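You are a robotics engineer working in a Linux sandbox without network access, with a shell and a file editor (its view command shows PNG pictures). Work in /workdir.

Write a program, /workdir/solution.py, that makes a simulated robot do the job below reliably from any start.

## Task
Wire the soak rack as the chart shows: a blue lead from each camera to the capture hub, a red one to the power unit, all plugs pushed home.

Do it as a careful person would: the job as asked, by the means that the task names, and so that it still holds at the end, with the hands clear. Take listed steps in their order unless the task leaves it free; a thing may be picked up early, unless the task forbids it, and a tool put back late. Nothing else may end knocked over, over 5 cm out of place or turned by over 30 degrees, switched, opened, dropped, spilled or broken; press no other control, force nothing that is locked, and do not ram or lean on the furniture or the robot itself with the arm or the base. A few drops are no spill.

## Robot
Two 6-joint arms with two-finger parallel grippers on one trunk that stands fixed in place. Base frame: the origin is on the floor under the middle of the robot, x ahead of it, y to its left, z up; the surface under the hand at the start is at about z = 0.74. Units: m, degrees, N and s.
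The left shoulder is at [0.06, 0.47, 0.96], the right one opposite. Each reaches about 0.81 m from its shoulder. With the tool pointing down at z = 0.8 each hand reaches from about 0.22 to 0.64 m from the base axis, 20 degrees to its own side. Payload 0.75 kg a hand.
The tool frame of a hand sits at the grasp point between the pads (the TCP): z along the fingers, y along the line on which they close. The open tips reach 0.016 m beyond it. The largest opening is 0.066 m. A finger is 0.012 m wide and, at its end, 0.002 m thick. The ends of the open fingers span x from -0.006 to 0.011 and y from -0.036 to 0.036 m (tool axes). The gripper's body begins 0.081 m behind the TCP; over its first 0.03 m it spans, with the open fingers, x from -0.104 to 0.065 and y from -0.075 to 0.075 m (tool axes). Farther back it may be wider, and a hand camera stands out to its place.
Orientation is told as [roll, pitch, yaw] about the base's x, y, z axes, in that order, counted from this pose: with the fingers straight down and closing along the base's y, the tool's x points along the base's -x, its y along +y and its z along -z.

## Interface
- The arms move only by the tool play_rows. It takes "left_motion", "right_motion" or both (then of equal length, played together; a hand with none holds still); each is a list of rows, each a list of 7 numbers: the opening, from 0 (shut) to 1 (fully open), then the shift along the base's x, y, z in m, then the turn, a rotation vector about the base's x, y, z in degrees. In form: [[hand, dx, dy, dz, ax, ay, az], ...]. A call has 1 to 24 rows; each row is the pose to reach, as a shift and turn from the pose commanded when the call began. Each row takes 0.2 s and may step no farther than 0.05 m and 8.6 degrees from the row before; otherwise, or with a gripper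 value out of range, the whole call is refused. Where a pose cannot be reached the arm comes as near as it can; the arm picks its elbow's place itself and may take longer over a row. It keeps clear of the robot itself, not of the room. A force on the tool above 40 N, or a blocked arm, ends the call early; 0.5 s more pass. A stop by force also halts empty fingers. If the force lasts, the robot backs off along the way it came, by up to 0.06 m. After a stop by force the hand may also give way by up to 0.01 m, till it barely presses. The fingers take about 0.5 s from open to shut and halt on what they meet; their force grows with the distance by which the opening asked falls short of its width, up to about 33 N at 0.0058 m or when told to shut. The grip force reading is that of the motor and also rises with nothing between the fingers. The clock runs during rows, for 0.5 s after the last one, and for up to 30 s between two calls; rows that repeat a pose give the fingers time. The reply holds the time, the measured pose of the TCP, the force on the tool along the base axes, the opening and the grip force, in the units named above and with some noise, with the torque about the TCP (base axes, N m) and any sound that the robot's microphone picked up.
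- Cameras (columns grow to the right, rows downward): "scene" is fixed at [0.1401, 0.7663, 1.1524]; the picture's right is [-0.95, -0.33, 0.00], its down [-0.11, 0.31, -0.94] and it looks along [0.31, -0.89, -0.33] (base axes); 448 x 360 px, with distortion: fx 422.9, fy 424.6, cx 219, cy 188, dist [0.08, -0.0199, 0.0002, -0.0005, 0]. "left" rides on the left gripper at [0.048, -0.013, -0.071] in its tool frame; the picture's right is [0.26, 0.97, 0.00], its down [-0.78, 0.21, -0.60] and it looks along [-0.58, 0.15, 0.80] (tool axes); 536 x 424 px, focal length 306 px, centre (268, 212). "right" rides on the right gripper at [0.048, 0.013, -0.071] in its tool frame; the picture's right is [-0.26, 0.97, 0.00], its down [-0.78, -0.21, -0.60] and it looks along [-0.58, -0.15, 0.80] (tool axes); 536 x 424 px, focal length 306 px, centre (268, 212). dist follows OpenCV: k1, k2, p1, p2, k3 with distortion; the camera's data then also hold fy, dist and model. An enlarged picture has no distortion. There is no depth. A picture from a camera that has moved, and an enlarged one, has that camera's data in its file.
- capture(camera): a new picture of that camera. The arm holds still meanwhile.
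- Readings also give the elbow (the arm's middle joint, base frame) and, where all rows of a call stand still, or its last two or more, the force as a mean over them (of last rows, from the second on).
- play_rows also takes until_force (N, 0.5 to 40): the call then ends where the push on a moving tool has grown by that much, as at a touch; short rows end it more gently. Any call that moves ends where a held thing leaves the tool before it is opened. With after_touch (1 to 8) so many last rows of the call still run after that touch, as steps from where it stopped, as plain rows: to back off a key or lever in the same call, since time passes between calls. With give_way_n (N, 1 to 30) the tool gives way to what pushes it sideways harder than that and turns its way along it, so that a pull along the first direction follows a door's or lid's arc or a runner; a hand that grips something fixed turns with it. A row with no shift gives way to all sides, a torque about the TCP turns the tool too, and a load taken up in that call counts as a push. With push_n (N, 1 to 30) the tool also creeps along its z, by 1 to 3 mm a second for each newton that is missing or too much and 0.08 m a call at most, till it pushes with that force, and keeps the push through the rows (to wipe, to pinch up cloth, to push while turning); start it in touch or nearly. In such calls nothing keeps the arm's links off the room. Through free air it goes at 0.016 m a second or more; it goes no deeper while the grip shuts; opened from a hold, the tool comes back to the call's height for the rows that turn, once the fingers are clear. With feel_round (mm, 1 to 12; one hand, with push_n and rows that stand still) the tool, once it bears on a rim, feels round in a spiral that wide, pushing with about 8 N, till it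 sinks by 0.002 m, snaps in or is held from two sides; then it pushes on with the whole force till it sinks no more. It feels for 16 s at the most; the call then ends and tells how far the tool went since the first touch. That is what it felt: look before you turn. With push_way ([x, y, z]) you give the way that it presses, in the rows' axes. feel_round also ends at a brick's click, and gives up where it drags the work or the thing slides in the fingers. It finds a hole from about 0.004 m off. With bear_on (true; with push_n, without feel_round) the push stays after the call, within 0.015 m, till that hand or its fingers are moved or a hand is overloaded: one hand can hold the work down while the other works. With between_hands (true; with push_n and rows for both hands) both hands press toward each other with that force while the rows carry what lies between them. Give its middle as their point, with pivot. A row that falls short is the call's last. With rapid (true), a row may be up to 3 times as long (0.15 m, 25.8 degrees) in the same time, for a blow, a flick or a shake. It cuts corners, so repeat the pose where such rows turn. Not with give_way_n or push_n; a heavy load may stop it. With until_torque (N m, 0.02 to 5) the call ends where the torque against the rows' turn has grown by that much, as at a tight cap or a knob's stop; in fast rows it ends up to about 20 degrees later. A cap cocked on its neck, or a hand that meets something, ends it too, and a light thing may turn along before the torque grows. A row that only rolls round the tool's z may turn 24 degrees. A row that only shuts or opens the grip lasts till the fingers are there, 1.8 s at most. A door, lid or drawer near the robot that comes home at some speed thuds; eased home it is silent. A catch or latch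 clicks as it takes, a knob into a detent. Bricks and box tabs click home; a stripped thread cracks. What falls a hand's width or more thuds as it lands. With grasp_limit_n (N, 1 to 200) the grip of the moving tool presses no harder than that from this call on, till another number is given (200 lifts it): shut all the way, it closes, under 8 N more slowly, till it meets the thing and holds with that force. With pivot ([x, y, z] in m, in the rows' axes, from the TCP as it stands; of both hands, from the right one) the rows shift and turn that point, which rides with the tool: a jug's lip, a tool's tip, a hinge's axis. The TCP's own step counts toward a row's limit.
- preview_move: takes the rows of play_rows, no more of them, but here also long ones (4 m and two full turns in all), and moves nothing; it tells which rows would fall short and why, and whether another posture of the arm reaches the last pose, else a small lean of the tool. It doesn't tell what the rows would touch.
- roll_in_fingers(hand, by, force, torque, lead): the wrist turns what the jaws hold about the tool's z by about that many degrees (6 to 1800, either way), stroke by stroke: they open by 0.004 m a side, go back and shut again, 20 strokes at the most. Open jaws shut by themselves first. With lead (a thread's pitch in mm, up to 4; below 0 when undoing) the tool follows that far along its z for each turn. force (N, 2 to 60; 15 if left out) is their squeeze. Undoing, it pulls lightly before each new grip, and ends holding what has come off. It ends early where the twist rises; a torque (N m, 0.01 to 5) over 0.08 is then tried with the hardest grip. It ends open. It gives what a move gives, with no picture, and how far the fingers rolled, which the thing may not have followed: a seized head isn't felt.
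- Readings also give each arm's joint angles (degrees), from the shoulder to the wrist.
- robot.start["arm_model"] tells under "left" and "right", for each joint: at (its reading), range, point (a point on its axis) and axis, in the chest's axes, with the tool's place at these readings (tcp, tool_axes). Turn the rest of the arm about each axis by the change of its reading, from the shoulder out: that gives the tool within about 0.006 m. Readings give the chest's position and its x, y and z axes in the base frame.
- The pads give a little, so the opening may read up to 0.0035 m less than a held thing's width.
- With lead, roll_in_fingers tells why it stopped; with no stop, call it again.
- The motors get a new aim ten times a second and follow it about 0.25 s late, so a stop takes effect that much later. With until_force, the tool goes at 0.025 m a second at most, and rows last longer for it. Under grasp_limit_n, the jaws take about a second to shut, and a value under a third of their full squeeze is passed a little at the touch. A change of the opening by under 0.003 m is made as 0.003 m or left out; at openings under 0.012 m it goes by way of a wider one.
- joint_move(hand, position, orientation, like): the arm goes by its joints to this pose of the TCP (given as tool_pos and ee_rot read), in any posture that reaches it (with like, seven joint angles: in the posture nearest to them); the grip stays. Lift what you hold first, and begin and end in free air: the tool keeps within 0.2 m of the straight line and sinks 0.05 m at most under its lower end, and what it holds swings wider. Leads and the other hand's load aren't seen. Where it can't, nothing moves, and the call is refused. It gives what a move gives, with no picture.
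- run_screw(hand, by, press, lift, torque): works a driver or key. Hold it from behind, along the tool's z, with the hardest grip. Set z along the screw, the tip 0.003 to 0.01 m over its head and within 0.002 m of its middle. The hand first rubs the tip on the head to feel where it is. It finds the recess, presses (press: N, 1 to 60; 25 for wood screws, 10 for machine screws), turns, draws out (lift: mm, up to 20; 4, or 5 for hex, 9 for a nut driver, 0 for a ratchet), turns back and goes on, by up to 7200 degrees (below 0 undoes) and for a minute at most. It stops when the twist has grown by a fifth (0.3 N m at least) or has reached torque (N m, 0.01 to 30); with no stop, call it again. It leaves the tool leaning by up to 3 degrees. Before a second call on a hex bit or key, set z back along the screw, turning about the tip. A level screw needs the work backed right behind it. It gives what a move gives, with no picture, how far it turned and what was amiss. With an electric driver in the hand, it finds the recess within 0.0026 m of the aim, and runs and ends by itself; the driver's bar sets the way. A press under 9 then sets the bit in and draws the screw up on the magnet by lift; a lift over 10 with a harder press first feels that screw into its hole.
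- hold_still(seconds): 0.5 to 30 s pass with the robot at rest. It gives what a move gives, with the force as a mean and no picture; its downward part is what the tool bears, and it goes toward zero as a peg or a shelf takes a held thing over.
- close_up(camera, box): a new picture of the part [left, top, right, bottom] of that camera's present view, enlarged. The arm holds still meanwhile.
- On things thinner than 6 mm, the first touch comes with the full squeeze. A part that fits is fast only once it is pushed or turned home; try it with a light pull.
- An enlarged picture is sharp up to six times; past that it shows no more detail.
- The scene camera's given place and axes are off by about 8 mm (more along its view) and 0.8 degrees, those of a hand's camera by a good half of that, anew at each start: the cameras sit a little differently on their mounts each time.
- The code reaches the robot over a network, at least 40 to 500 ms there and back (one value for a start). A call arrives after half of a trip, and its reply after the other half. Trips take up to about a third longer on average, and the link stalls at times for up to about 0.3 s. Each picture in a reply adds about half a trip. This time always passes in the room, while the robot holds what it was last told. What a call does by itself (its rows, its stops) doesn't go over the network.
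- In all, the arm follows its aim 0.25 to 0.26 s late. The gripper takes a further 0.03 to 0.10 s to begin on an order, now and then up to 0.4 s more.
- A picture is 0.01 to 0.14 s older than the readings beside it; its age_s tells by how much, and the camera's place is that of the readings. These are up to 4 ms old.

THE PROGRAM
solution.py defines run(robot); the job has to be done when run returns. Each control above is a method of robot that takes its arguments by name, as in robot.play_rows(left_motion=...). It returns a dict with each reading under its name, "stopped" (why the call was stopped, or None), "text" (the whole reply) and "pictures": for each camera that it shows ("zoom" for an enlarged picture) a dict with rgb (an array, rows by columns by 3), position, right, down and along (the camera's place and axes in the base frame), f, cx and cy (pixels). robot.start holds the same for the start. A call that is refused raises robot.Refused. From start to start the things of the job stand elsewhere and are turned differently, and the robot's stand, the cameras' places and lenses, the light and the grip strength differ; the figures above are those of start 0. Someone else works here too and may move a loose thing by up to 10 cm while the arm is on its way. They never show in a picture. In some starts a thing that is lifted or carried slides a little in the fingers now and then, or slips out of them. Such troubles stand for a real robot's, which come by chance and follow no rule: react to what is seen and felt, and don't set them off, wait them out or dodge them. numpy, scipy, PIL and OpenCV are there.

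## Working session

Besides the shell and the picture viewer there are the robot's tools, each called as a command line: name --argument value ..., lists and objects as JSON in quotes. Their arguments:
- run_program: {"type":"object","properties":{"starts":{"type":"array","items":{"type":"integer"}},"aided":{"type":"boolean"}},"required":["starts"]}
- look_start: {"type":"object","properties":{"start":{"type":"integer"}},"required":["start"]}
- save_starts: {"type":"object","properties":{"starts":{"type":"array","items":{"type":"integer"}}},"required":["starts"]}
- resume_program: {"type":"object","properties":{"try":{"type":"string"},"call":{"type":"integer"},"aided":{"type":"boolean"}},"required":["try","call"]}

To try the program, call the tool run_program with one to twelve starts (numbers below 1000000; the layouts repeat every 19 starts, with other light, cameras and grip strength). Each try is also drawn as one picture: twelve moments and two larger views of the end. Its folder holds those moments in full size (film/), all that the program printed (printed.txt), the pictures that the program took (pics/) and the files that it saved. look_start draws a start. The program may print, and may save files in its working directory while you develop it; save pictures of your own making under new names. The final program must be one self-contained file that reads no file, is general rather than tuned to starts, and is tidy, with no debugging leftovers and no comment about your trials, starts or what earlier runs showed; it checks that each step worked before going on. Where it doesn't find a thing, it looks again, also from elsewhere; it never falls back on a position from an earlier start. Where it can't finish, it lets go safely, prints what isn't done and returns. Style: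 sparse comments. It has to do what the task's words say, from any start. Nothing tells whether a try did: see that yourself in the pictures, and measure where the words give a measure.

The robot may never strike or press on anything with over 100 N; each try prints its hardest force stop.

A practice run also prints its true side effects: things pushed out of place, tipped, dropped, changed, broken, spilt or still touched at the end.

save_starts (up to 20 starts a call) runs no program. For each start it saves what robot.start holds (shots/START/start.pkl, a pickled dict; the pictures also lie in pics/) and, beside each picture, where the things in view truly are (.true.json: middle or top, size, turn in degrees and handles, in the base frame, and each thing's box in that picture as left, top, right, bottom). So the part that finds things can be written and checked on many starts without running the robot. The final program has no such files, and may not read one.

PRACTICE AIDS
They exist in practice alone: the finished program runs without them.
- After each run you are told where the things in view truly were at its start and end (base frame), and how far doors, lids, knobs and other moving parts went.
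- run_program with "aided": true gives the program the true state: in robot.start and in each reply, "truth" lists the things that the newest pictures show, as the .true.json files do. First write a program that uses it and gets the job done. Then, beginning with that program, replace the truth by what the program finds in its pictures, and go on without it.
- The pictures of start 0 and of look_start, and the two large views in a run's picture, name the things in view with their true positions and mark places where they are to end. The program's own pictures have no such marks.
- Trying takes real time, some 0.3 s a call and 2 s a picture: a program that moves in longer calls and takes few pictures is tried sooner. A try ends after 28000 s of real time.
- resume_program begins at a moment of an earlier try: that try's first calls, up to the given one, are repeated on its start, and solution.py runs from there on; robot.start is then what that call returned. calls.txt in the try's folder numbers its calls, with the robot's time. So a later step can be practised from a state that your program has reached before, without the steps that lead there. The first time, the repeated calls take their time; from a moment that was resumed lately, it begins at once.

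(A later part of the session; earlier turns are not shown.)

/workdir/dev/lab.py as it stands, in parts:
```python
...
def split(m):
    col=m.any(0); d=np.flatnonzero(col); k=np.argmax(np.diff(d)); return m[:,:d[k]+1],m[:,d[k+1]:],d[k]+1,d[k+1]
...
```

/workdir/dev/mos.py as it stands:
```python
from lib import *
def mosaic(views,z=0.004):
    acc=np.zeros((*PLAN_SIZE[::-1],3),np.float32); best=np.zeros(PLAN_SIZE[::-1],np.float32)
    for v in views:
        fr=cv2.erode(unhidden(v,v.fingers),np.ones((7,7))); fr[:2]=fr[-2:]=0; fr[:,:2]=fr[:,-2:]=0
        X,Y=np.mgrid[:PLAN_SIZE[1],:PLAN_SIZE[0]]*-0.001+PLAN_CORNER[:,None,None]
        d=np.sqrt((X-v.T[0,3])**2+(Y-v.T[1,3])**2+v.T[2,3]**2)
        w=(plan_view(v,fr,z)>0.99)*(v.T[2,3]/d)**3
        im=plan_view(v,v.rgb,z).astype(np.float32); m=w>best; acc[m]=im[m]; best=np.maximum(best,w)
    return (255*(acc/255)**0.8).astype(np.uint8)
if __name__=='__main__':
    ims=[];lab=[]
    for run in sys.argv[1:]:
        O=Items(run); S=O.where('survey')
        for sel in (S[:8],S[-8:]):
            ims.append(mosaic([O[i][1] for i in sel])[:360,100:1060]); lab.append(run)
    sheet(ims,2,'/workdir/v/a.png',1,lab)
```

run_program --starts '[332,333,334,335,336,337,338,339,340,341,342,343]'

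```text
start 332: the program ran to its end; ended at 1860 s after 1110 calls; force stops 0; side effects: none; picture: runs/058_start332/film.png
truly, at the start (base frame, m): data lead middle [0.331, 0.314, 0.742]; data plug middle [0.438, 0.36, 0.745], turned -79.0 degrees; data plug middle [0.447, 0.313, 0.745], turned -79.0 degrees; data lead middle [0.363, 0.228, 0.742]; data plug middle [0.472, 0.269, 0.745], turned -81.0 degrees; data plug middle [0.479, 0.221, 0.745], turned -81.0 degrees; data lead middle [0.349, 0.134, 0.742]; data plug middle [0.46, 0.167, 0.745], turned -85.0 degrees; data plug middle [0.464, 0.12, 0.745], turned -85.0 degrees; data lead middle [0.37, 0.009, 0.743]; data plug middle [0.467, 0.075, 0.745], turned -67.0 degrees; data plug middle [0.484, 0.03, 0.745], turned -69.0 degrees; power lead middle [0.374, -0.062, 0.743]; power plug middle [0.489, -0.049, 0.746], turned -90.0 degrees; power plug middle [0.487, -0.097, 0.746], turned -97.0 degrees; power lead middle [0.329, -0.192, 0.742]
truly, at the end (base frame, m): data lead middle [0.408, 0.159, 0.756]; data plug middle [0.519, 0.213, 0.772], turned -90.0 degrees; data plug middle [0.519, 0.112, 0.772], turned -90.0 degrees; data lead middle [0.424, 0.163, 0.755]; data plug middle [0.519, 0.281, 0.772], turned -90.0 degrees; data plug middle [0.519, 0.042, 0.772], turned -90.0 degrees; data lead middle [0.436, 0.112, 0.756]; data plug middle [0.519, 0.247, 0.772], turned -90.0 degrees; data plug middle [0.519, -0.028, 0.772], turned -90.0 degrees; data lead middle [0.435, 0.041, 0.753]; data plug middle [0.519, 0.179, 0.772], turned -90.0 degrees; power lead middle [0.434, -0.063, 0.754]; power plug middle [0.519, 0.078, 0.772], turned -90.0 degrees; power lead middle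 [0.433, -0.128, 0.756]; power plug middle [0.519, 0.008, 0.772], turned -90.0 degrees; power lead middle [0.424, -0.181, 0.755]
All the plugs are home.

start 333: the program ran to its end; ended at 1862 s after 1166 calls; force stops 0; side effects: none; picture: runs/058_start333/film.png
truly, at the start (base frame, m): data lead middle [0.301, 0.379, 0.742]; data plug middle [0.416, 0.399, 0.745], turned -92.0 degrees; data plug middle [0.414, 0.351, 0.745], turned -92.0 degrees; data lead middle [0.273, 0.205, 0.742]; data plug middle [0.363, 0.279, 0.745], turned -63.0 degrees; data plug middle [0.385, 0.236, 0.745], turned -63.0 degrees; data lead middle [0.37, 0.202, 0.745]; data plug middle [0.485, 0.199, 0.745], turned -105.0 degrees; data plug middle [0.473, 0.152, 0.745], turned -105.0 degrees; data lead middle [0.371, 0.079, 0.742]; data plug middle [0.479, 0.097, 0.745], turned -81.0 degrees; data plug middle [0.487, 0.05, 0.745], turned -81.0 degrees; power lead middle [0.309, 0.034, 0.742]; power plug middle [0.42, 0.044, 0.746], turned -96.0 degrees; power plug middle [0.423, -0.002, 0.746], turned -99.0 degrees; power lead middle [0.325, -0.026, 0.744]
truly, at the end (base frame, m): data lead middle [0.408, 0.21, 0.757]; data plug middle [0.519, 0.263, 0.772], turned -90.0 degrees; data plug middle [0.519, 0.162, 0.772], turned -90.0 degrees; data lead middle [0.424, 0.212, 0.756]; data plug middle [0.519, 0.331, 0.772], turned -90.0 degrees; data plug middle [0.519, 0.092, 0.772], turned -90.0 degrees; data lead middle [0.432, 0.158, 0.756]; data plug middle [0.519, 0.297, 0.772], turned -90.0 degrees; data plug middle [0.519, 0.022, 0.772], turned -90.0 degrees; data lead middle [0.437, 0.099, 0.756]; data plug middle [0.519, 0.229, 0.772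], turned -90.0 degrees; data plug middle [0.519, -0.048, 0.772], turned -90.0 degrees; power lead middle [0.434, -0.009, 0.754]; power plug middle [0.519, 0.128, 0.772], turned -89.0 degrees; power plug middle [0.519, -0.149, 0.772], turned -91.0 degrees; power lead middle [0.434, -0.083, 0.756]
All the plugs are home.

start 334: the program ran to its end; ended at 2178 s after 1263 calls; force stops 1, the hardest at 40 N; side effects: none; picture: runs/058_start334/film.png
truly, at the start (base frame, m): data lead middle [0.39, 0.381, 0.742]; data plug middle [0.506, 0.371, 0.745], turned -107.0 degrees; data plug middle [0.492, 0.325, 0.745], turned -107.0 degrees; data lead middle [0.288, 0.169, 0.743]; data plug middle [0.385, 0.237, 0.745], turned -68.0 degrees; data plug middle [0.4, 0.191, 0.745], turned -70.0 degrees; data lead middle [0.33, 0.117, 0.743]; data plug middle [0.442, 0.147, 0.745], turned -87.0 degrees; data plug middle [0.445, 0.099, 0.745], turned -88.0 degrees; data lead middle [0.37, 0.042, 0.743]; data plug middle [0.486, 0.061, 0.745], turned -94.0 degrees; data plug middle [0.481, 0.013, 0.745], turned -95.0 degrees; power lead middle [0.369, -0.014, 0.743]; power plug middle [0.482, -0.028, 0.746], turned -102.0 degrees; power plug middle [0.472, -0.073, 0.746], turned -109.0 degrees; power lead middle [0.361, -0.178, 0.742]
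truly, at the end (base frame, m): data lead middle [0.408, 0.16, 0.756]; data plug middle [0.519, 0.213, 0.772], turned -90.0 degrees; data plug middle [0.519, 0.112, 0.772], turned -90.0 degrees; data lead middle [0.424, 0.164, 0.756]; data plug middle [0.519, 0.281, 0.772], turned -90.0 degrees; data plug middle [0.519, 0.042, 0.772], turned -90.0 degrees; data lead middle [0.434, 0.113, 0.755]; data plug middle [0.519, 0.247, 0.772], turned -90.0 degrees; data plug middle [0.519, -0.028, 0.772], turned -90.0 degrees; data lead middle [0.436, 0.04, 0.752]; data plug middle [0.519, 0.179, 0.772], turned -90.0 degrees; data plug middle [0.519, -0.098, 0.772], turned -90.0 degrees; power lead middle [0.438, -0.061, 0.755]; power plug middle [0.519, 0.078, 0.772], turned -89.0 degrees; power plug middle [0.519, -0.199, 0.772], turned -90.0 degrees; power lead middle [0.434, -0.128, 0.755]
Trouble with the blue plug for hub port 4: the fingers came down on something
Trouble with the blue plug for hub port 4: the fingers came down on something
Trouble with the blue plug for hub port 4: the fingers came down on something
Trouble with the blue plug for camera B: it could not be made out in the fingers
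All the plugs are home.

start 335: the program ran to its end; ended at 1658 s after 1103 calls; force stops 0; side effects: none; picture: runs/058_start335/film.png
truly, at the start (base frame, m): data lead middle [0.323, 0.335, 0.743]; data plug middle [0.432, 0.375, 0.745], turned -82.0 degrees; data plug middle [0.44, 0.328, 0.745], turned -82.0 degrees; data lead middle [0.295, 0.289, 0.743]; data plug middle [0.407, 0.245, 0.745], turned -116.0 degrees; data plug middle [0.375, 0.211, 0.745], turned -125.0 degrees; data lead middle [0.339, 0.187, 0.742]; data plug middle [0.447, 0.144, 0.745], turned -123.0 degrees; data plug middle [0.421, 0.104, 0.745], turned -123.0 degrees; data lead middle [0.339, 0.047, 0.742]; data plug middle [0.455, 0.057, 0.745], turned -97.0 degrees; data plug middle [0.449, 0.009, 0.745], turned -97.0 degrees; power lead middle [0.355, -0.024, 0.742]; power plug middle [0.472, -0.031, 0.746], turned -105.0 degrees; power plug middle [0.459, -0.077, 0.746], turned -105.0 degrees; power lead middle [0.319, -0.21, 0.742]
truly, at the end (base frame, m): data lead middle [0.419, 0.174, 0.761]; data plug middle [0.519, 0.213, 0.772], turned -90.0 degrees; data plug middle [0.519, 0.112, 0.772], turned -90.0 degrees; data lead middle [0.438, 0.151, 0.759]; data plug middle [0.519, 0.281, 0.772], turned -90.0 degrees; data plug middle [0.519, 0.042, 0.772], turned -90.0 degrees; data lead middle [0.436, 0.112, 0.755]; data plug middle [0.519, 0.247, 0.772], turned -90.0 degrees; data plug middle [0.519, -0.028, 0.772], turned -90.0 degrees; data lead middle [0.435, 0.04, 0.753]; data plug middle [0.519, 0.179, 0.772], turned -90.0 degrees; data plug middle [0.519, -0.098, 0.772], turned -90.0 degrees; power lead middle [0.434, -0.06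, 0.754]; power plug middle [0.519, 0.078, 0.772], turned -89.0 degrees; power plug middle [0.519, -0.199, 0.772], turned -90.0 degrees; power lead middle [0.433, -0.128, 0.756]
Trouble with the red plug for camera D: it sits badly in the fingers
All the plugs are home.

start 336: the program ran to its end; ended at 1653 s after 1040 calls; force stops 1, the hardest at 40 N; side effects: none; picture: runs/058_start336/film.png
truly, at the start (base frame, m): data lead middle [0.336, 0.365, 0.742]; data plug middle [0.449, 0.388, 0.745], turned -87.0 degrees; data plug middle [0.451, 0.34, 0.745], turned -93.0 degrees; data lead middle [0.363, 0.289, 0.742]; data plug middle [0.474, 0.26, 0.745], turned -115.0 degrees; data plug middle [0.456, 0.216, 0.745], turned -117.0 degrees; data lead middle [0.273, 0.048, 0.742]; data plug middle [0.382, 0.089, 0.745], turned -82.0 degrees; data plug middle [0.389, 0.041, 0.745], turned -82.0 degrees; data lead middle [0.349, 0.026, 0.743]; data plug middle [0.461, 0.044, 0.745], turned -92.0 degrees; data plug middle [0.46, -0.004, 0.745], turned -92.0 degrees; power lead middle [0.364, -0.051, 0.742]; power plug middle [0.48, -0.042, 0.746], turned -98.0 degrees; power plug middle [0.474, -0.09, 0.746], turned -98.0 degrees; power lead middle [0.355, -0.125, 0.742]
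truly, at the end (base frame, m): data lead middle [0.408, 0.159, 0.756]; data plug middle [0.519, 0.213, 0.772], turned -90.0 degrees; data plug middle [0.519, 0.112, 0.772], turned -90.0 degrees; data lead middle [0.424, 0.162, 0.756]; data plug middle [0.519, 0.281, 0.772], turned -90.0 degrees; data plug middle [0.519, 0.042, 0.772], turned -90.0 degrees; data lead middle [0.434, 0.111, 0.756]; data plug middle [0.519, 0.247, 0.772], turned -90.0 degrees; data plug middle [0.519, -0.028, 0.772], turned -90.0 degrees; data lead middle [0.435, 0.042, 0.753]; data plug middle [0.519, 0.179, 0.772], turned -90.0 degrees; data plug middle [0.519, -0.098, 0.772], turned -90.0 degrees; power lead middle [0.434, -0.062, 0.754]; power plug middle [0.519, 0.078, 0.772], turned -90.0 degrees; power plug middle [0.519, -0.199, 0.772], turned -90.0 degrees; power lead middle [0.433, -0.129, 0.756]
All the plugs are home.

start 337: the program ran to its end; ended at 2139 s after 1200 calls; force stops 0; side effects: none; picture: runs/058_start337/film.png
truly, at the start (base frame, m): data lead middle [0.379, 0.209, 0.742]; data plug middle [0.492, 0.236, 0.745], turned -88.0 degrees; data plug middle [0.493, 0.188, 0.745], turned -88.0 degrees; data lead middle [0.31, 0.084, 0.742]; data plug middle [0.388, 0.167, 0.745], turned -67.0 degrees; data plug middle [0.42, 0.128, 0.745], turned -59.0 degrees; data lead middle [0.309, 0.056, 0.745]; data plug middle [0.427, 0.07, 0.745], turned -96.0 degrees; data plug middle [0.417, 0.022, 0.745], turned -93.0 degrees; data lead middle [0.335, -0.049, 0.742]; data plug middle [0.446, -0.014, 0.745], turned -84.0 degrees; data plug middle [0.45, -0.062, 0.745], turned -84.0 degrees; power lead middle [0.373, -0.123, 0.742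]; power plug middle [0.488, -0.136, 0.746], turned -108.0 degrees; power plug middle [0.473, -0.182, 0.746], turned -108.0 degrees; power lead middle [0.263, -0.199, 0.742]
truly, at the end (base frame, m): data lead middle [0.408, 0.059, 0.756]; data plug middle [0.519, 0.113, 0.772], turned -90.0 degrees; data plug middle [0.519, 0.012, 0.772], turned -90.0 degrees; data lead middle [0.424, 0.062, 0.756]; data plug middle [0.519, 0.181, 0.772], turned -90.0 degrees; data plug middle [0.519, -0.058, 0.772], turned -90.0 degrees; data lead middle [0.434, 0.007, 0.756]; data plug middle [0.519, 0.147, 0.772], turned -90.0 degrees; data plug middle [0.519, -0.128, 0.772], turned -90.0 degrees; data lead middle [0.435, -0.059, 0.754]; data plug middle [0.519, 0.079, 0.772], turned -90.0 degrees; data plug middle [0.519, -0.198, 0.772], turned -90.0 degrees; power lead middle [0.434, -0.162, 0.755]; power plug middle [0.519, -0.022, 0.772], turned -90.0 degrees; power plug middle [0.519, -0.299, 0.772], turned -90.0 degrees; power lead middle [0.434, -0.227, 0.756]
All the plugs are home.

start 338: the program ran to its end; ended at 1834 s after 1110 calls; force stops 3, the hardest at 40 N; side effects: none; picture: runs/058_start338/film.png
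truly, at the start (base frame, m): data lead middle [0.316, 0.289, 0.742]; data plug middle [0.421, 0.34, 0.745], turned -74.0 degrees; data plug middle [0.431, 0.294, 0.745], turned -83.0 degrees; data lead middle [0.3, 0.239, 0.743]; data plug middle [0.415, 0.241, 0.745], turned -99.0 degrees; data plug middle [0.408, 0.193, 0.745], turned -98.0 degrees; data lead middle [0.349, 0.153, 0.742]; data plug middle [0.466, 0.152, 0.745], turned -102.0 degrees; data plug middle [0.455, 0.105, 0.745], turned -102.0 degrees; data lead middle [0.335, 0.008, 0.742]; data plug middle [0.439, 0.061, 0.745], turned -75.0 degrees; data plug middle [0.451, 0.014, 0.745], turned -75.0 degrees; power lead middle [0.32, -0.101, 0.742]; power plug middle [0.413, -0.034, 0.746], turned -66.0 degrees; power plug middle [0.435, -0.076, 0.746], turned -66.0 degrees; power lead middle [0.315, -0.149, 0.744]
truly, at the end (base frame, m): data lead middle [0.408, 0.159, 0.756]; data plug middle [0.519, 0.213, 0.772], turned -90.0 degrees; data plug middle [0.519, 0.112, 0.772], turned -90.0 degrees; data lead middle [0.424, 0.162, 0.756]; data plug middle [0.519, 0.281, 0.772], turned -90.0 degrees; data plug middle [0.519, 0.042, 0.772], turned -90.0 degrees; data lead middle [0.434, 0.11, 0.756]; data plug middle [0.519, 0.247, 0.772], turned -90.0 degrees; data plug middle [0.519, -0.028, 0.772], turned -90.0 degrees; data lead middle [0.435, 0.041, 0.754]; data plug middle [0.519, 0.179, 0.772], turned -90.0 degrees; data plug middle [0.519, -0.098, 0.772], turned -90.0 degrees; power lead middle [0.434, -0.063, 0.755]; power plug middle [0.519, 0.078, 0.772], turned -90.0 degrees; power plug middle [0.519, -0.199, 0.772], turned -91.0 degrees; power lead middle [0.433, -0.129, 0.757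]
All the plugs are home.

start 339: the program ran to its end; ended at 1660 s after 1038 calls; force stops 0; side effects: none; picture: runs/058_start339/film.png
truly, at the start (base frame, m): data lead middle [0.366, 0.392, 0.742]; data plug middle [0.472, 0.343, 0.745], turned -103.0 degrees; data lead middle [0.309, 0.214, 0.742]; data plug middle [0.412, 0.268, 0.745], turned -74.0 degrees; data plug middle [0.425, 0.221, 0.745], turned -74.0 degrees; data lead middle [0.341, 0.143, 0.742]; data plug middle [0.451, 0.181, 0.745], turned -83.0 degrees; data plug middle [0.457, 0.133, 0.745], turned -83.0 degrees; data lead middle [0.309, 0.027, 0.742]; data plug middle [0.422, 0.057, 0.745], turned -87.0 degrees; data plug middle [0.424, 0.009, 0.745], turned -87.0 degrees; power lead middle [0.359, -0.067, 0.742]; power plug middle [0.471, -0.035, 0.746], turned -86.0 degrees; power plug middle [0.475, -0.083, 0.746], turned -86.0 degrees; power lead middle [0.289, -0.162, 0.742]; power plug middle [0.397, -0.118, 0.746], turned -80.0 degrees
truly, at the end (base frame, m): data lead middle [0.408, 0.16, 0.756]; data plug middle [0.519, 0.213, 0.772], turned -90.0 degrees; data plug middle [0.519, 0.112, 0.772], turned -90.0 degrees; data lead middle [0.424, 0.162, 0.756]; data plug middle [0.519, 0.281, 0.772], turned -90.0 degrees; data plug middle [0.519, 0.042, 0.772], turned -90.0 degrees; data lead middle [0.435, 0.112, 0.756]; data plug middle [0.519, 0.247, 0.772], turned -90.0 degrees; data plug middle [0.519, -0.028, 0.772], turned -90.0 degrees; data lead middle [0.436, 0.042, 0.754]; data plug middle [0.519, 0.179, 0.772], turned -90.0 degrees; data plug middle [0.519, -0.098, 0.772], turned -90.0 degrees; power lead middle [0.435, -0.06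, 0.754]; power plug middle [0.519, 0.078, 0.772], turned -90.0 degrees; power plug middle [0.519, -0.199, 0.772], turned -90.0 degrees; power lead middle [0.433, -0.129, 0.755]
All the plugs are home.

start 340: the program ran to its end; ended at 2225 s after 1452 calls; force stops 4, the hardest at 40 N; side effects: none; picture: runs/058_start340/film.png
truly, at the start (base frame, m): data lead middle [0.362, 0.377, 0.742]; data plug middle [0.477, 0.358, 0.745], turned -112.0 degrees; data plug middle [0.459, 0.313, 0.745], turned -112.0 degrees; data lead middle [0.273, 0.139, 0.742]; data plug middle [0.38, 0.185, 0.745], turned -79.0 degrees; data plug middle [0.389, 0.137, 0.745], turned -79.0 degrees; data lead middle [0.368, 0.164, 0.743]; data plug middle [0.483, 0.179, 0.745], turned -98.0 degrees; data plug middle [0.476, 0.132, 0.745], turned -98.0 degrees; data lead middle [0.31, 0.041, 0.742]; data plug middle [0.424, 0.064, 0.745], turned -90.0 degrees; data plug middle [0.424, 0.016, 0.745], turned -91.0 degrees; power lead middle [0.333, -0.024, 0.742]; power plug middle [0.45, -0.026, 0.746], turned -103.0 degrees; power plug middle [0.439, -0.073, 0.746], turned -103.0 degrees; power lead middle [0.333, -0.13, 0.742]
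truly, at the end (base frame, m): data lead middle [0.408, 0.158, 0.755]; data plug middle [0.519, 0.213, 0.772], turned -90.0 degrees; data plug middle [0.519, 0.112, 0.772], turned -90.0 degrees; data lead middle [0.435, 0.111, 0.756]; data plug middle [0.519, 0.247, 0.772], turned -90.0 degrees; data plug middle [0.519, -0.028, 0.772], turned -90.0 degrees; data lead middle [0.423, 0.164, 0.755]; data plug middle [0.519, 0.281, 0.772], turned -90.0 degrees; data plug middle [0.519, 0.042, 0.772], turned -90.0 degrees; data lead middle [0.435, 0.04, 0.753]; data plug middle [0.519, 0.179, 0.772], turned -90.0 degrees; power lead middle [0.434, -0.06, 0.754]; power plug middle [0.519, 0.078, 0.772], turned -90.0 degrees; power lead middle [0.434, -0.129, 0.755]; power plug middle [0.519, 0.008, 0.772], turned -90.0 degrees; power plug middle [0.519, -0.267, 0.772], turned -90.0 degrees
Trouble with the blue plug: the left arm stopped in row 1 (left hand): the force on the tool passed its limit at 40 N (the readings are from after the stop); the commanded pose is now the measured one
Trouble with the blue plug for camera B: it could not be made out in the fingers
Trouble with the blue plug for camera A: the left arm stopped in row 4 (left hand): the force on the tool passed its limit at 40 N (the readings are from after the stop); the commanded pose is now the measured one
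All the plugs are home.

start 341: the program ran to its end; ended at 1741 s after 1151 calls; force stops 2, the hardest at 40 N; side effects: none; picture: runs/058_start341/film.png
truly, at the start (base frame, m): data lead middle [0.303, 0.303, 0.742]; data plug middle [0.417, 0.281, 0.745], turned -113.0 degrees; data plug middle [0.398, 0.237, 0.745], turned -113.0 degrees; data lead middle [0.275, 0.188, 0.742]; data plug middle [0.391, 0.183, 0.745], turned -104.0 degrees; data plug middle [0.379, 0.137, 0.745], turned -104.0 degrees; data lead middle [0.367, 0.11, 0.742]; data plug middle [0.482, 0.138, 0.745], turned -117.0 degrees; data plug middle [0.46, 0.095, 0.745], turned -117.0 degrees; data lead middle [0.365, 0.029, 0.742]; data plug middle [0.482, 0.053, 0.745], turned -86.0 degrees; data plug middle [0.476, 0.006, 0.745], turned -89.0 degrees; power lead middle [0.36, -0.047, 0.742]; power plug middle [0.477, -0.057, 0.746], turned -105.0 degrees; power plug middle [0.461, -0.102, 0.746], turned -110.0 degrees; power lead middle [0.325, -0.213, 0.742]
truly, at the end (base frame, m): data lead middle [0.408, 0.109, 0.756]; data plug middle [0.519, 0.163, 0.772], turned -90.0 degrees; data plug middle [0.519, 0.062, 0.772], turned -90.0 degrees; data lead middle [0.426, 0.115, 0.756]; data plug middle [0.519, 0.231, 0.772], turned -90.0 degrees; data plug middle [0.519, -0.008, 0.772], turned -90.0 degrees; data lead middle [0.444, 0.049, 0.755]; data plug middle [0.519, 0.197, 0.772], turned -90.0 degrees; data plug middle [0.519, -0.078, 0.772], turned -90.0 degrees; data lead middle [0.435, -0.013, 0.753]; data plug middle [0.519, 0.129, 0.772], turned -90.0 degrees; data plug middle [0.519, -0.148, 0.772], turned -90.0 degrees; power lead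 middle [0.435, -0.111, 0.755]; power plug middle [0.519, 0.028, 0.772], turned -89.0 degrees; power plug middle [0.519, -0.249, 0.772], turned -90.0 degrees; power lead middle [0.434, -0.178, 0.755]
Trouble with the blue plug for camera C: it sits badly in the fingers
Trouble with the red plug for power unit port 2: it sits badly in the fingers
All the plugs are home.

start 342: the program ran to its end; ended at 2128 s after 1326 calls; force stops 1, the hardest at 40 N; side effects: none; picture: runs/058_start342/film.png
truly, at the start (base frame, m): data lead middle [0.278, 0.262, 0.742]; data plug middle [0.391, 0.294, 0.745], turned -85.0 degrees; data plug middle [0.393, 0.246, 0.745], turned -86.0 degrees; data lead middle [0.304, 0.198, 0.743]; data plug middle [0.42, 0.201, 0.745], turned -100.0 degrees; data plug middle [0.412, 0.154, 0.745], turned -101.0 degrees; data lead middle [0.298, 0.092, 0.742]; data plug middle [0.414, 0.105, 0.745], turned -96.0 degrees; data plug middle [0.409, 0.057, 0.745], turned -96.0 degrees; data lead middle [0.352, -0.014, 0.742]; data plug middle [0.464, 0.018, 0.745], turned -86.0 degrees; data plug middle [0.467, -0.03, 0.745], turned -86.0 degrees; power lead middle [0.311, -0.1, 0.742]; power plug middle [0.426, -0.081, 0.746], turned -92.0 degrees; power plug middle [0.424, -0.129, 0.746], turned -92.0 degrees; power lead middle [0.289, -0.199, 0.742]
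truly, at the end (base frame, m): data lead middle [0.408, 0.109, 0.756]; data plug middle [0.519, 0.163, 0.772], turned -90.0 degrees; data plug middle [0.519, 0.062, 0.772], turned -90.0 degrees; data lead middle [0.426, 0.115, 0.756]; data plug middle [0.519, 0.231, 0.772], turned -90.0 degrees; data plug middle [0.519, -0.008, 0.772], turned -90.0 degrees; data lead middle [0.435, 0.061, 0.754]; data plug middle [0.519, 0.197, 0.772], turned -90.0 degrees; data plug middle [0.519, -0.078, 0.772], turned -90.0 degrees; data lead middle [0.435, -0.008, 0.753]; data plug middle [0.519, 0.129, 0.772], turned -90.0 degrees; data plug middle [0.519, -0.148, 0.772], turned -90.0 degrees; power lead middle [0.436, -0.109, 0.753]; power plug middle [0.519, 0.028, 0.772], turned -89.0 degrees; power plug middle [0.519, -0.249, 0.772], turned -90.0 degrees; power lead middle [0.434, -0.178, 0.754]
All the plugs are home.

start 343: the program ran to its end; ended at 1788 s after 1124 calls; force stops 1, the hardest at 40 N; side effects: none; picture: runs/058_start343/film.png
truly, at the start (base frame, m): data lead middle [0.308, 0.276, 0.742]; data plug middle [0.397, 0.351, 0.745], turned -62.0 degrees; data plug middle [0.419, 0.308, 0.745], turned -62.0 degrees; data lead middle [0.307, 0.203, 0.744]; data plug middle [0.42, 0.239, 0.745], turned -80.0 degrees; data plug middle [0.42, 0.194, 0.745], turned -84.0 degrees; data lead middle [0.336, 0.153, 0.743]; data plug middle [0.453, 0.15, 0.745], turned -101.0 degrees; data plug middle [0.44, 0.103, 0.745], turned -104.0 degrees; data lead middle [0.345, 0.025, 0.742]; data plug middle [0.457, 0.055, 0.745], turned -87.0 degrees; data plug middle [0.46, 0.007, 0.745], turned -87.0 degrees; power lead middle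 [0.307, -0.053, 0.742]; power plug middle [0.422, -0.035, 0.746], turned -93.0 degrees; power plug middle [0.419, -0.083, 0.746], turned -93.0 degrees; power lead middle [0.366, -0.118, 0.742]
truly, at the end (base frame, m): data lead middle [0.408, 0.159, 0.756]; data plug middle [0.519, 0.213, 0.772], turned -90.0 degrees; data plug middle [0.519, 0.112, 0.772], turned -90.0 degrees; data lead middle [0.424, 0.162, 0.756]; data plug middle [0.519, 0.281, 0.772], turned -90.0 degrees; data plug middle [0.519, 0.042, 0.772], turned -90.0 degrees; data lead middle [0.434, 0.111, 0.756]; data plug middle [0.519, 0.247, 0.772], turned -90.0 degrees; data plug middle [0.519, -0.028, 0.772], turned -90.0 degrees; data lead middle [0.435, 0.042, 0.754]; data plug middle [0.519, 0.179, 0.772], turned -90.0 degrees; data plug middle [0.519, -0.098, 0.772], turned -90.0 degrees; power lead middle [0.434, -0.059, 0.754]; power plug middle [0.519, 0.078, 0.772], turned -89.0 degrees; power plug middle [0.519, -0.199, 0.772], turned -90.0 degrees; power lead middle [0.434, -0.133, 0.756]
All the plugs are home.
```

save_starts --starts '[332,333,334,335,336,337,338,339,340,341,342,343]'

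```text
shots/332: start.pkl, pics/000_scene.true.json, pics/000_right.true.json, pics/000_left.true.json
shots/333: start.pkl, pics/000_scene.true.json, pics/000_right.true.json, pics/000_left.true.json
shots/334: start.pkl, pics/000_scene.true.json, pics/000_right.true.json, pics/000_left.true.json
shots/335: start.pkl, pics/000_scene.true.json, pics/000_right.true.json, pics/000_left.true.json
shots/336: start.pkl, pics/000_scene.true.json, pics/000_right.true.json, pics/000_left.true.json
shots/337: start.pkl, pics/000_scene.true.json, pics/000_right.true.json, pics/000_left.true.json
shots/338: start.pkl, pics/000_scene.true.json, pics/000_right.true.json, pics/000_left.true.json
shots/339: start.pkl, pics/000_scene.true.json, pics/000_right.true.json, pics/000_left.true.json
shots/340: start.pkl, pics/000_scene.true.json, pics/000_right.true.json, pics/000_left.true.json
shots/341: start.pkl, pics/000_scene.true.json, pics/000_right.true.json, pics/000_left.true.json
shots/342: start.pkl, pics/000_scene.true.json, pics/000_right.true.json, pics/000_left.true.json
shots/343: start.pkl, pics/000_scene.true.json, pics/000_right.true.json, pics/000_left.true.json
```

```bash
cd /workdir/dev; cat endmos.py; cat t80.py; OMP_NUM_THREADS=1 python3 endmos.py $(cd ../runs; ls -d 058_*)
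```

```text
"""End mosaics of clean-build runs: recalibrates offline from the saved pictures."""
from mos import *
import json,os,re
from multiprocessing import Pool
def picture(f):
    d=json.load(open(f[:-4]+'.json')); d['rgb']=cv2.imread(f)[...,::-1].copy(); return d
def one(run):
    n=run.split('start')[1]
    start=pickle.load(open(f'/workdir/shots/{n}/start.pkl','rb')); views=[]
    for side,sign in (('left',1),('right',-1)):
        F=sorted(glob.glob(f'/workdir/runs/{run}/pics/*_{side}.png'),key=lambda f:int(os.path.basename(f).split('_')[0]))[1:]
        m=Model(start,side); rest=np.radians(start[f'{side}_joint angles'])[JOINTS]
        def qq(p): return m.solve(camera_pose(p)@inverse(m.mount),m.solve(camera_pose(p)@inverse(m.mount),rest,m.read)[0],m.read)[0]
        k=next(k for k,f in enumerate(F) if m.find_bench(picture(f),qq(picture(f))))
        for f in F[k:k+12]+F[-12:]:
            p=picture(f); v=m.view(p,qq(p))
            if f in F[-6:]:
                v.tool=v.T@inverse(m.lens()); fi=FINGER+[0,0.033,0]
                v.fingers=[apply(v.tool,fi*[1,s,1]) for s in (1,-1)]; views.append((side,v))
    a=mosaic([v for s,v in views if s=='right'])[110:400,460:940]
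    b=mosaic([v for s,v in views if s=='left'])[110:400,220:700]
    return a,b
if __name__=='__main__':
    runs=sys.argv[1:]
    with Pool(4) as P: R=P.map(one,runs)
    sheet([r[0] for r in R],3,'/workdir/v/a.png',1.3,runs)
    sheet([r[1] for r in R],3,'/workdir/v/b.png',1.3,runs)
import glob,os,sys,cv2,numpy as np
rows=[]
for run in sys.argv[1:]:
    F=sorted(glob.glob(f'/workdir/runs/{run}/pics/*_right.png'),key=lambda f:int(os.path.basename(f).split('_')[0]))[-6:]
    ims=[cv2.imread(f) for f in (F[3],F[4],F[5])]
    ims=[cv2.resize(i,None,fx=1.2,fy=1.2,interpolation=cv2.INTER_CUBIC) for i in ims]
    cv2.putText(ims[0],run,(5,20),0,0.6,(0,255,255),1)
    rows.append(np.hstack(ims))
cv2.imwrite('/workdir/v/a.png',np.vstack(rows))
```

View /workdir/v/a.png

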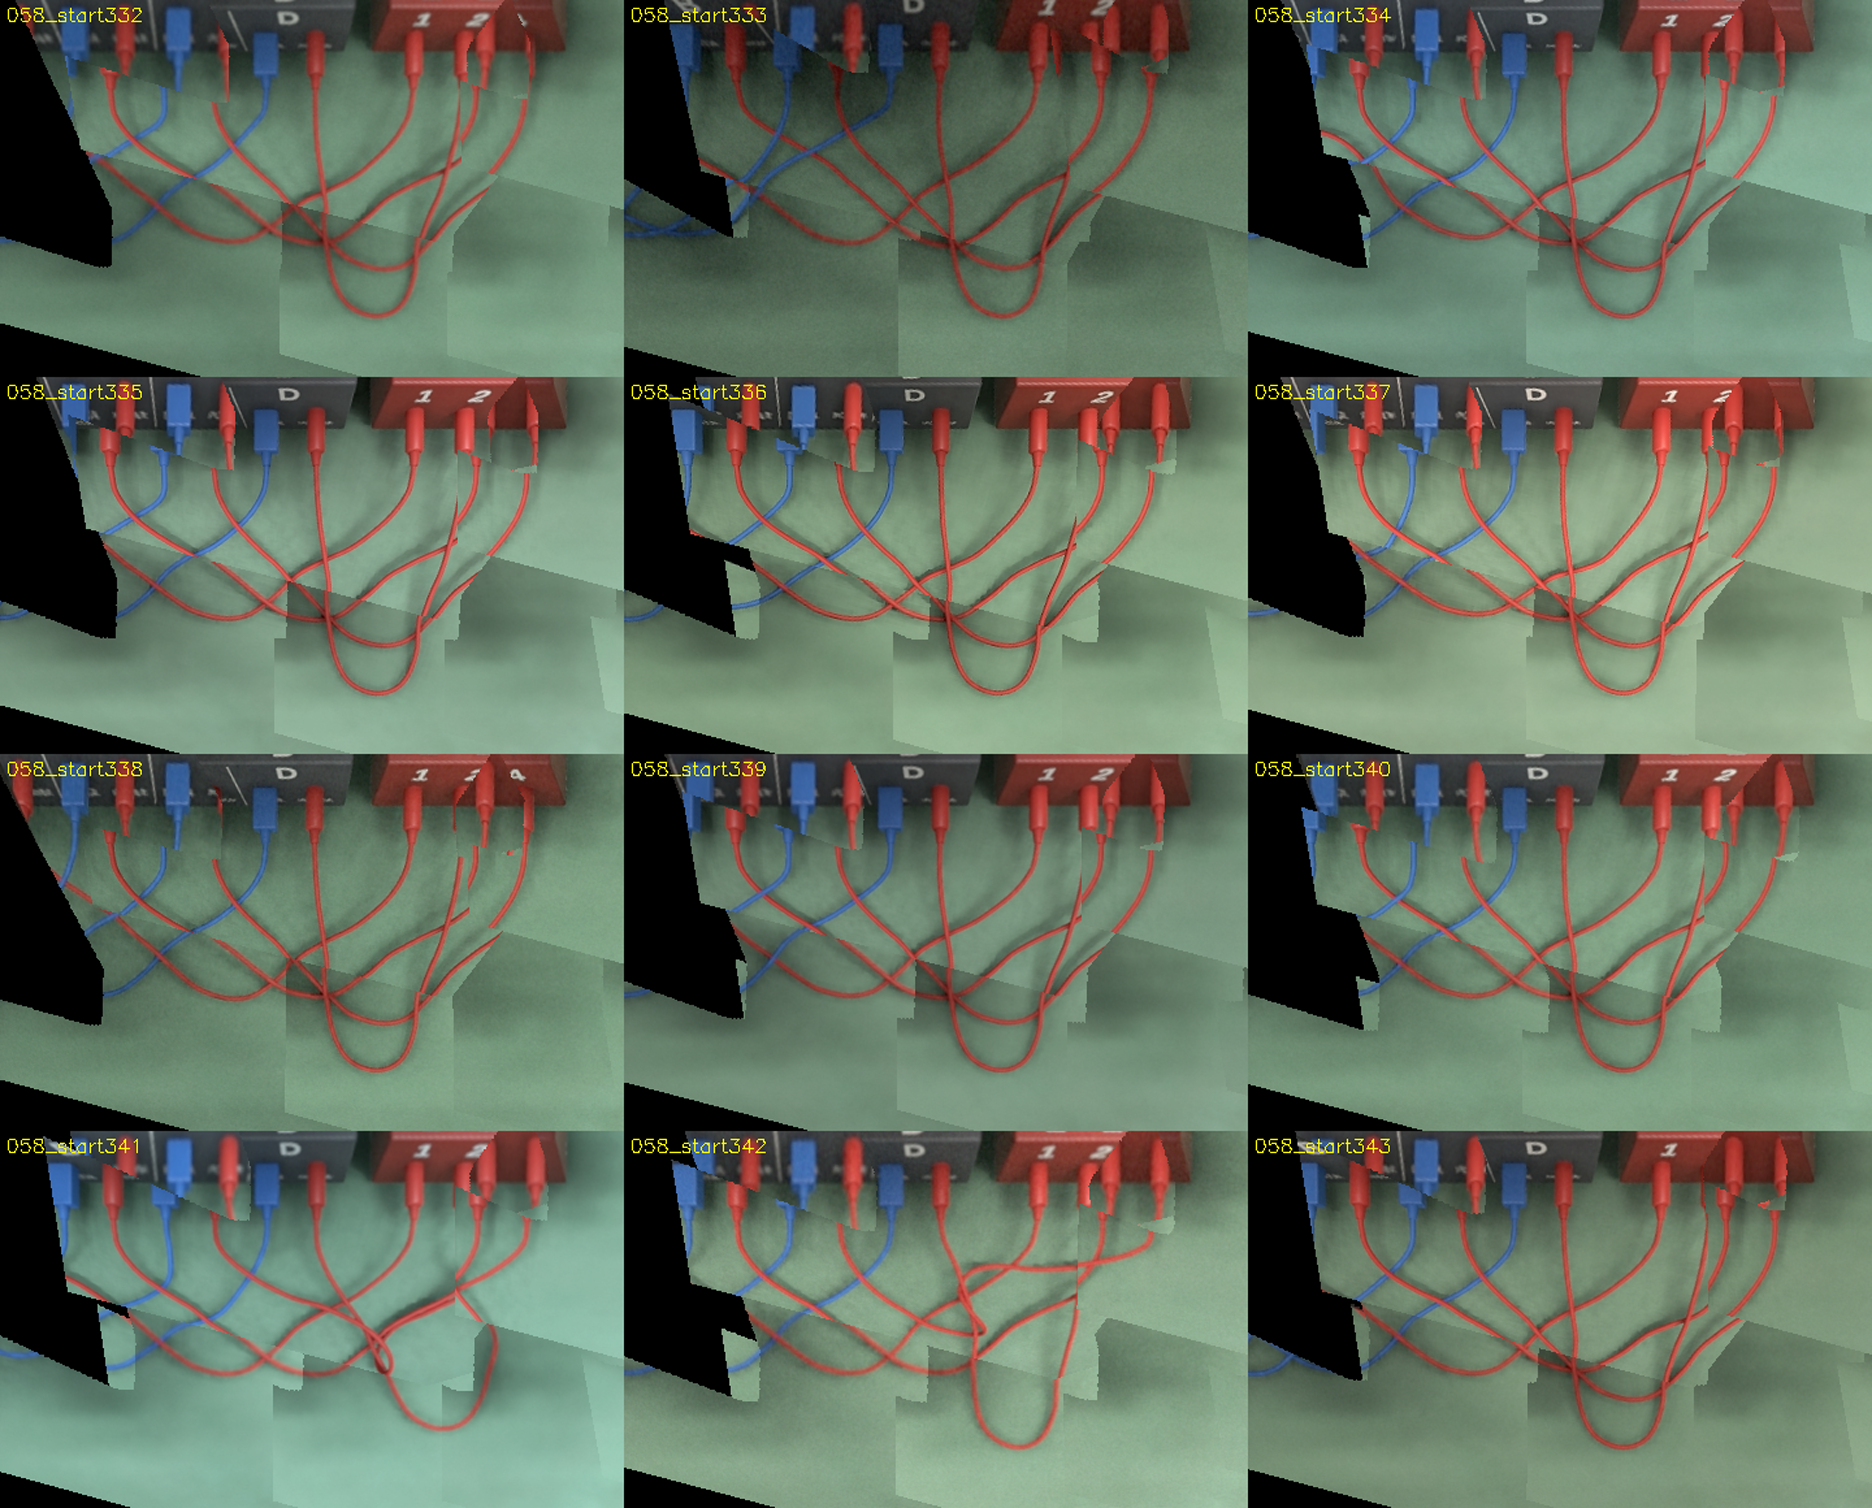

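View /workdir/v/b.png

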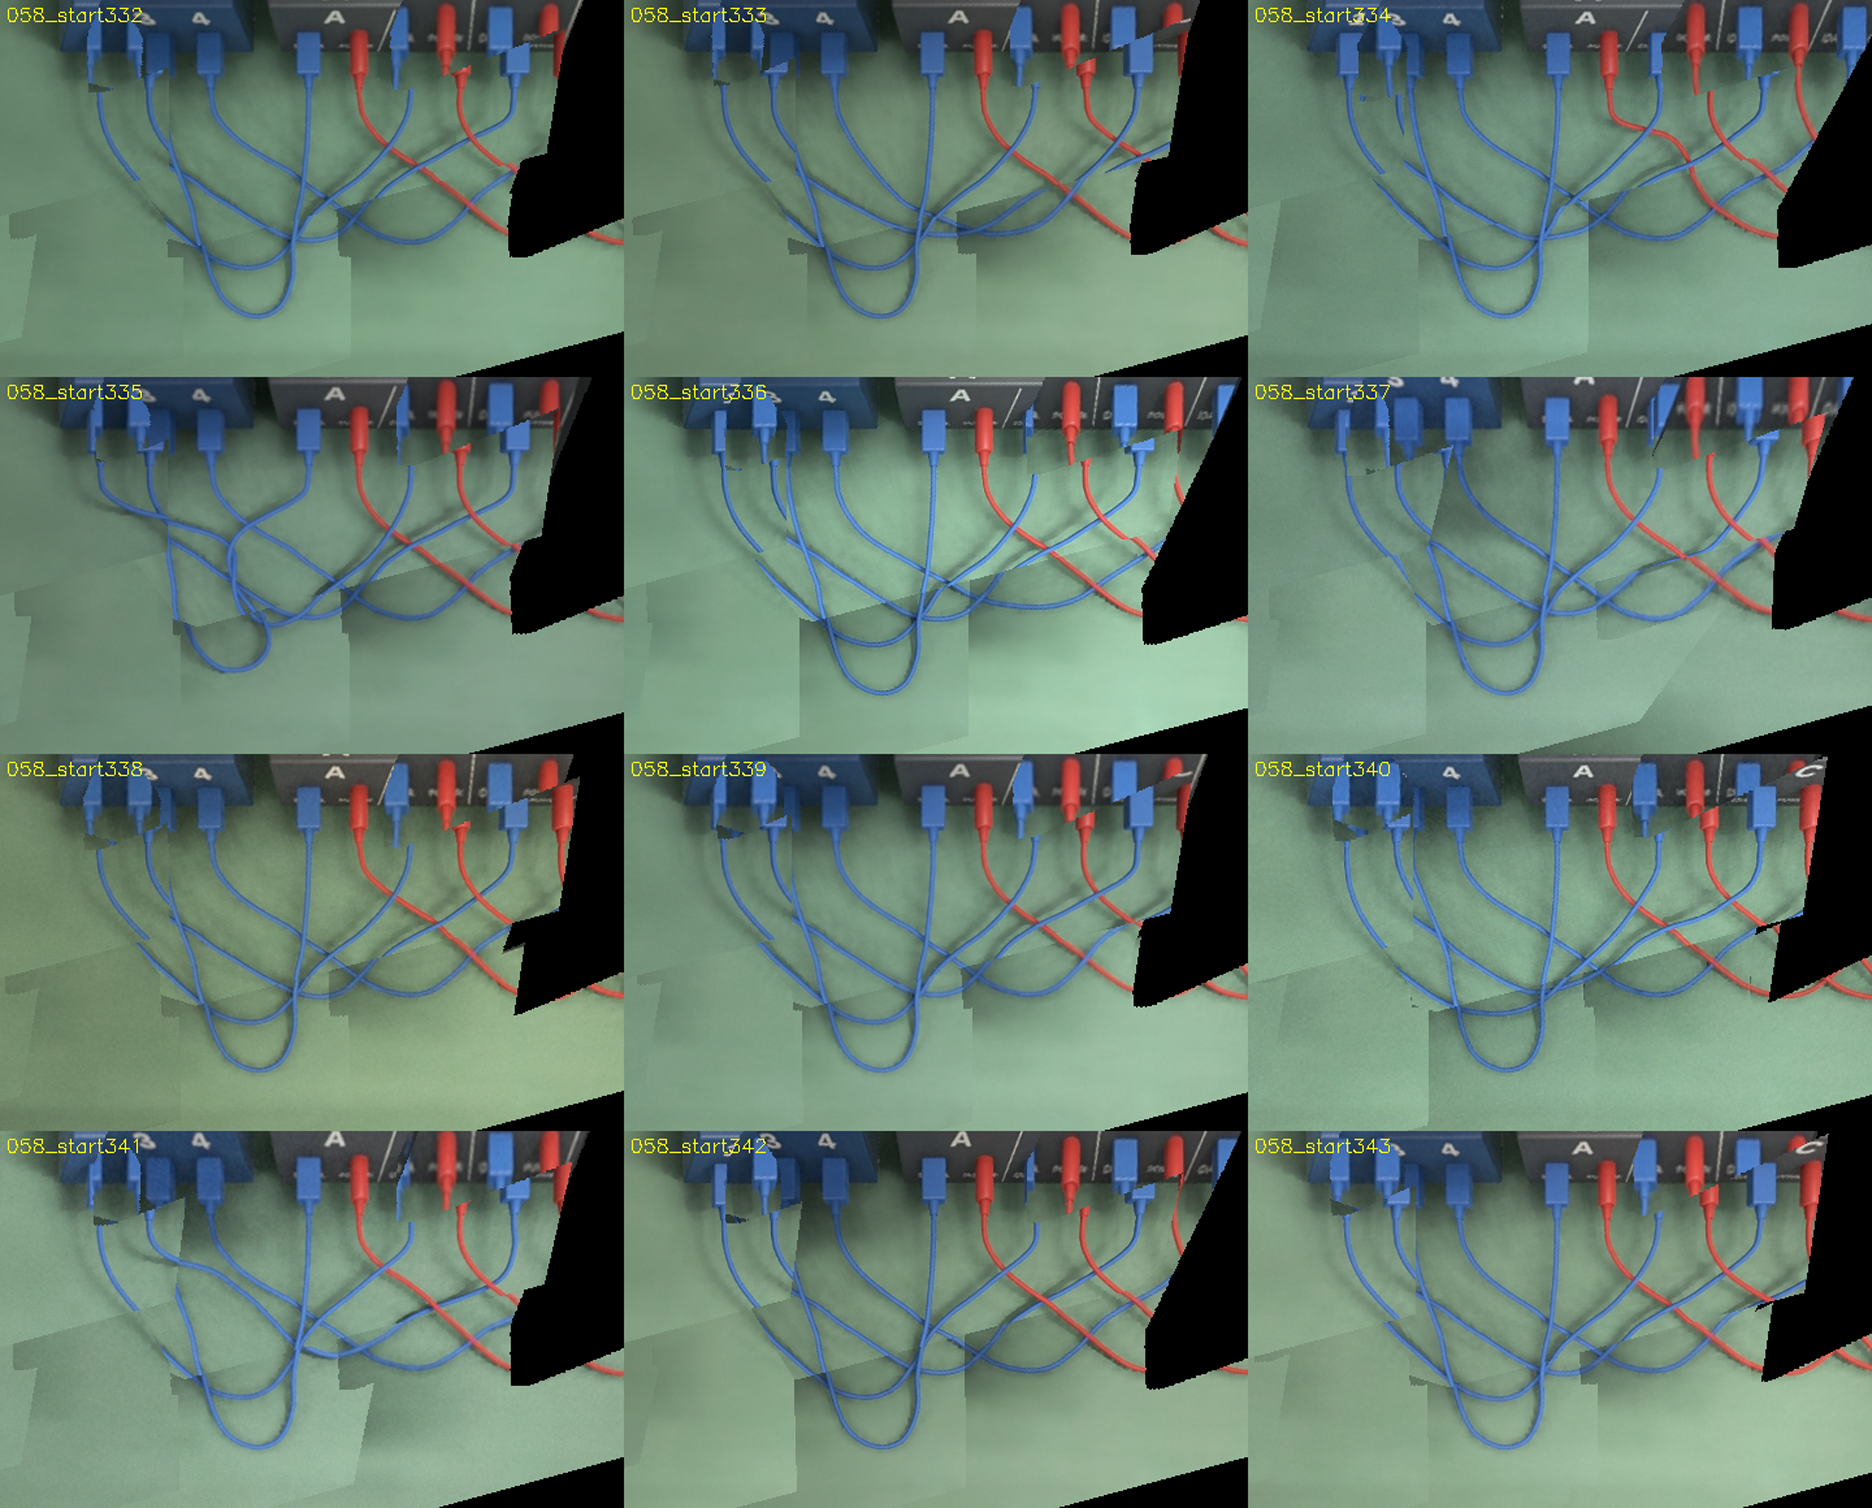

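```bash
cd /workdir/dev; python3 - <<'E'
import glob,os,cv2,numpy as np
rows=[]
for run in ('058_start341','058_start342'):
    F=sorted(glob.glob(f'/workdir/runs/{run}/pics/*_right.png'),key=lambda f:int(os.path.basename(f).split('_')[0]))[-6:]
    ims=[cv2.resize(cv2.imread(f),None,fx=1.25,fy=1.25,interpolation=cv2.INTER_CUBIC) for f in F]
    cv2.putText(ims[0],run,(5,20),0,0.6,(0,255,255),1)
    rows+= [np.hstack(ims[:3]),np.hstack(ims[3:])]
cv2.imwrite('/workdir/v/a.png',np.vstack(rows[:2])); cv2.imwrite('/workdir/v/b.png',np.vstack(rows[2:]))
E
```

```text
(no output)
```

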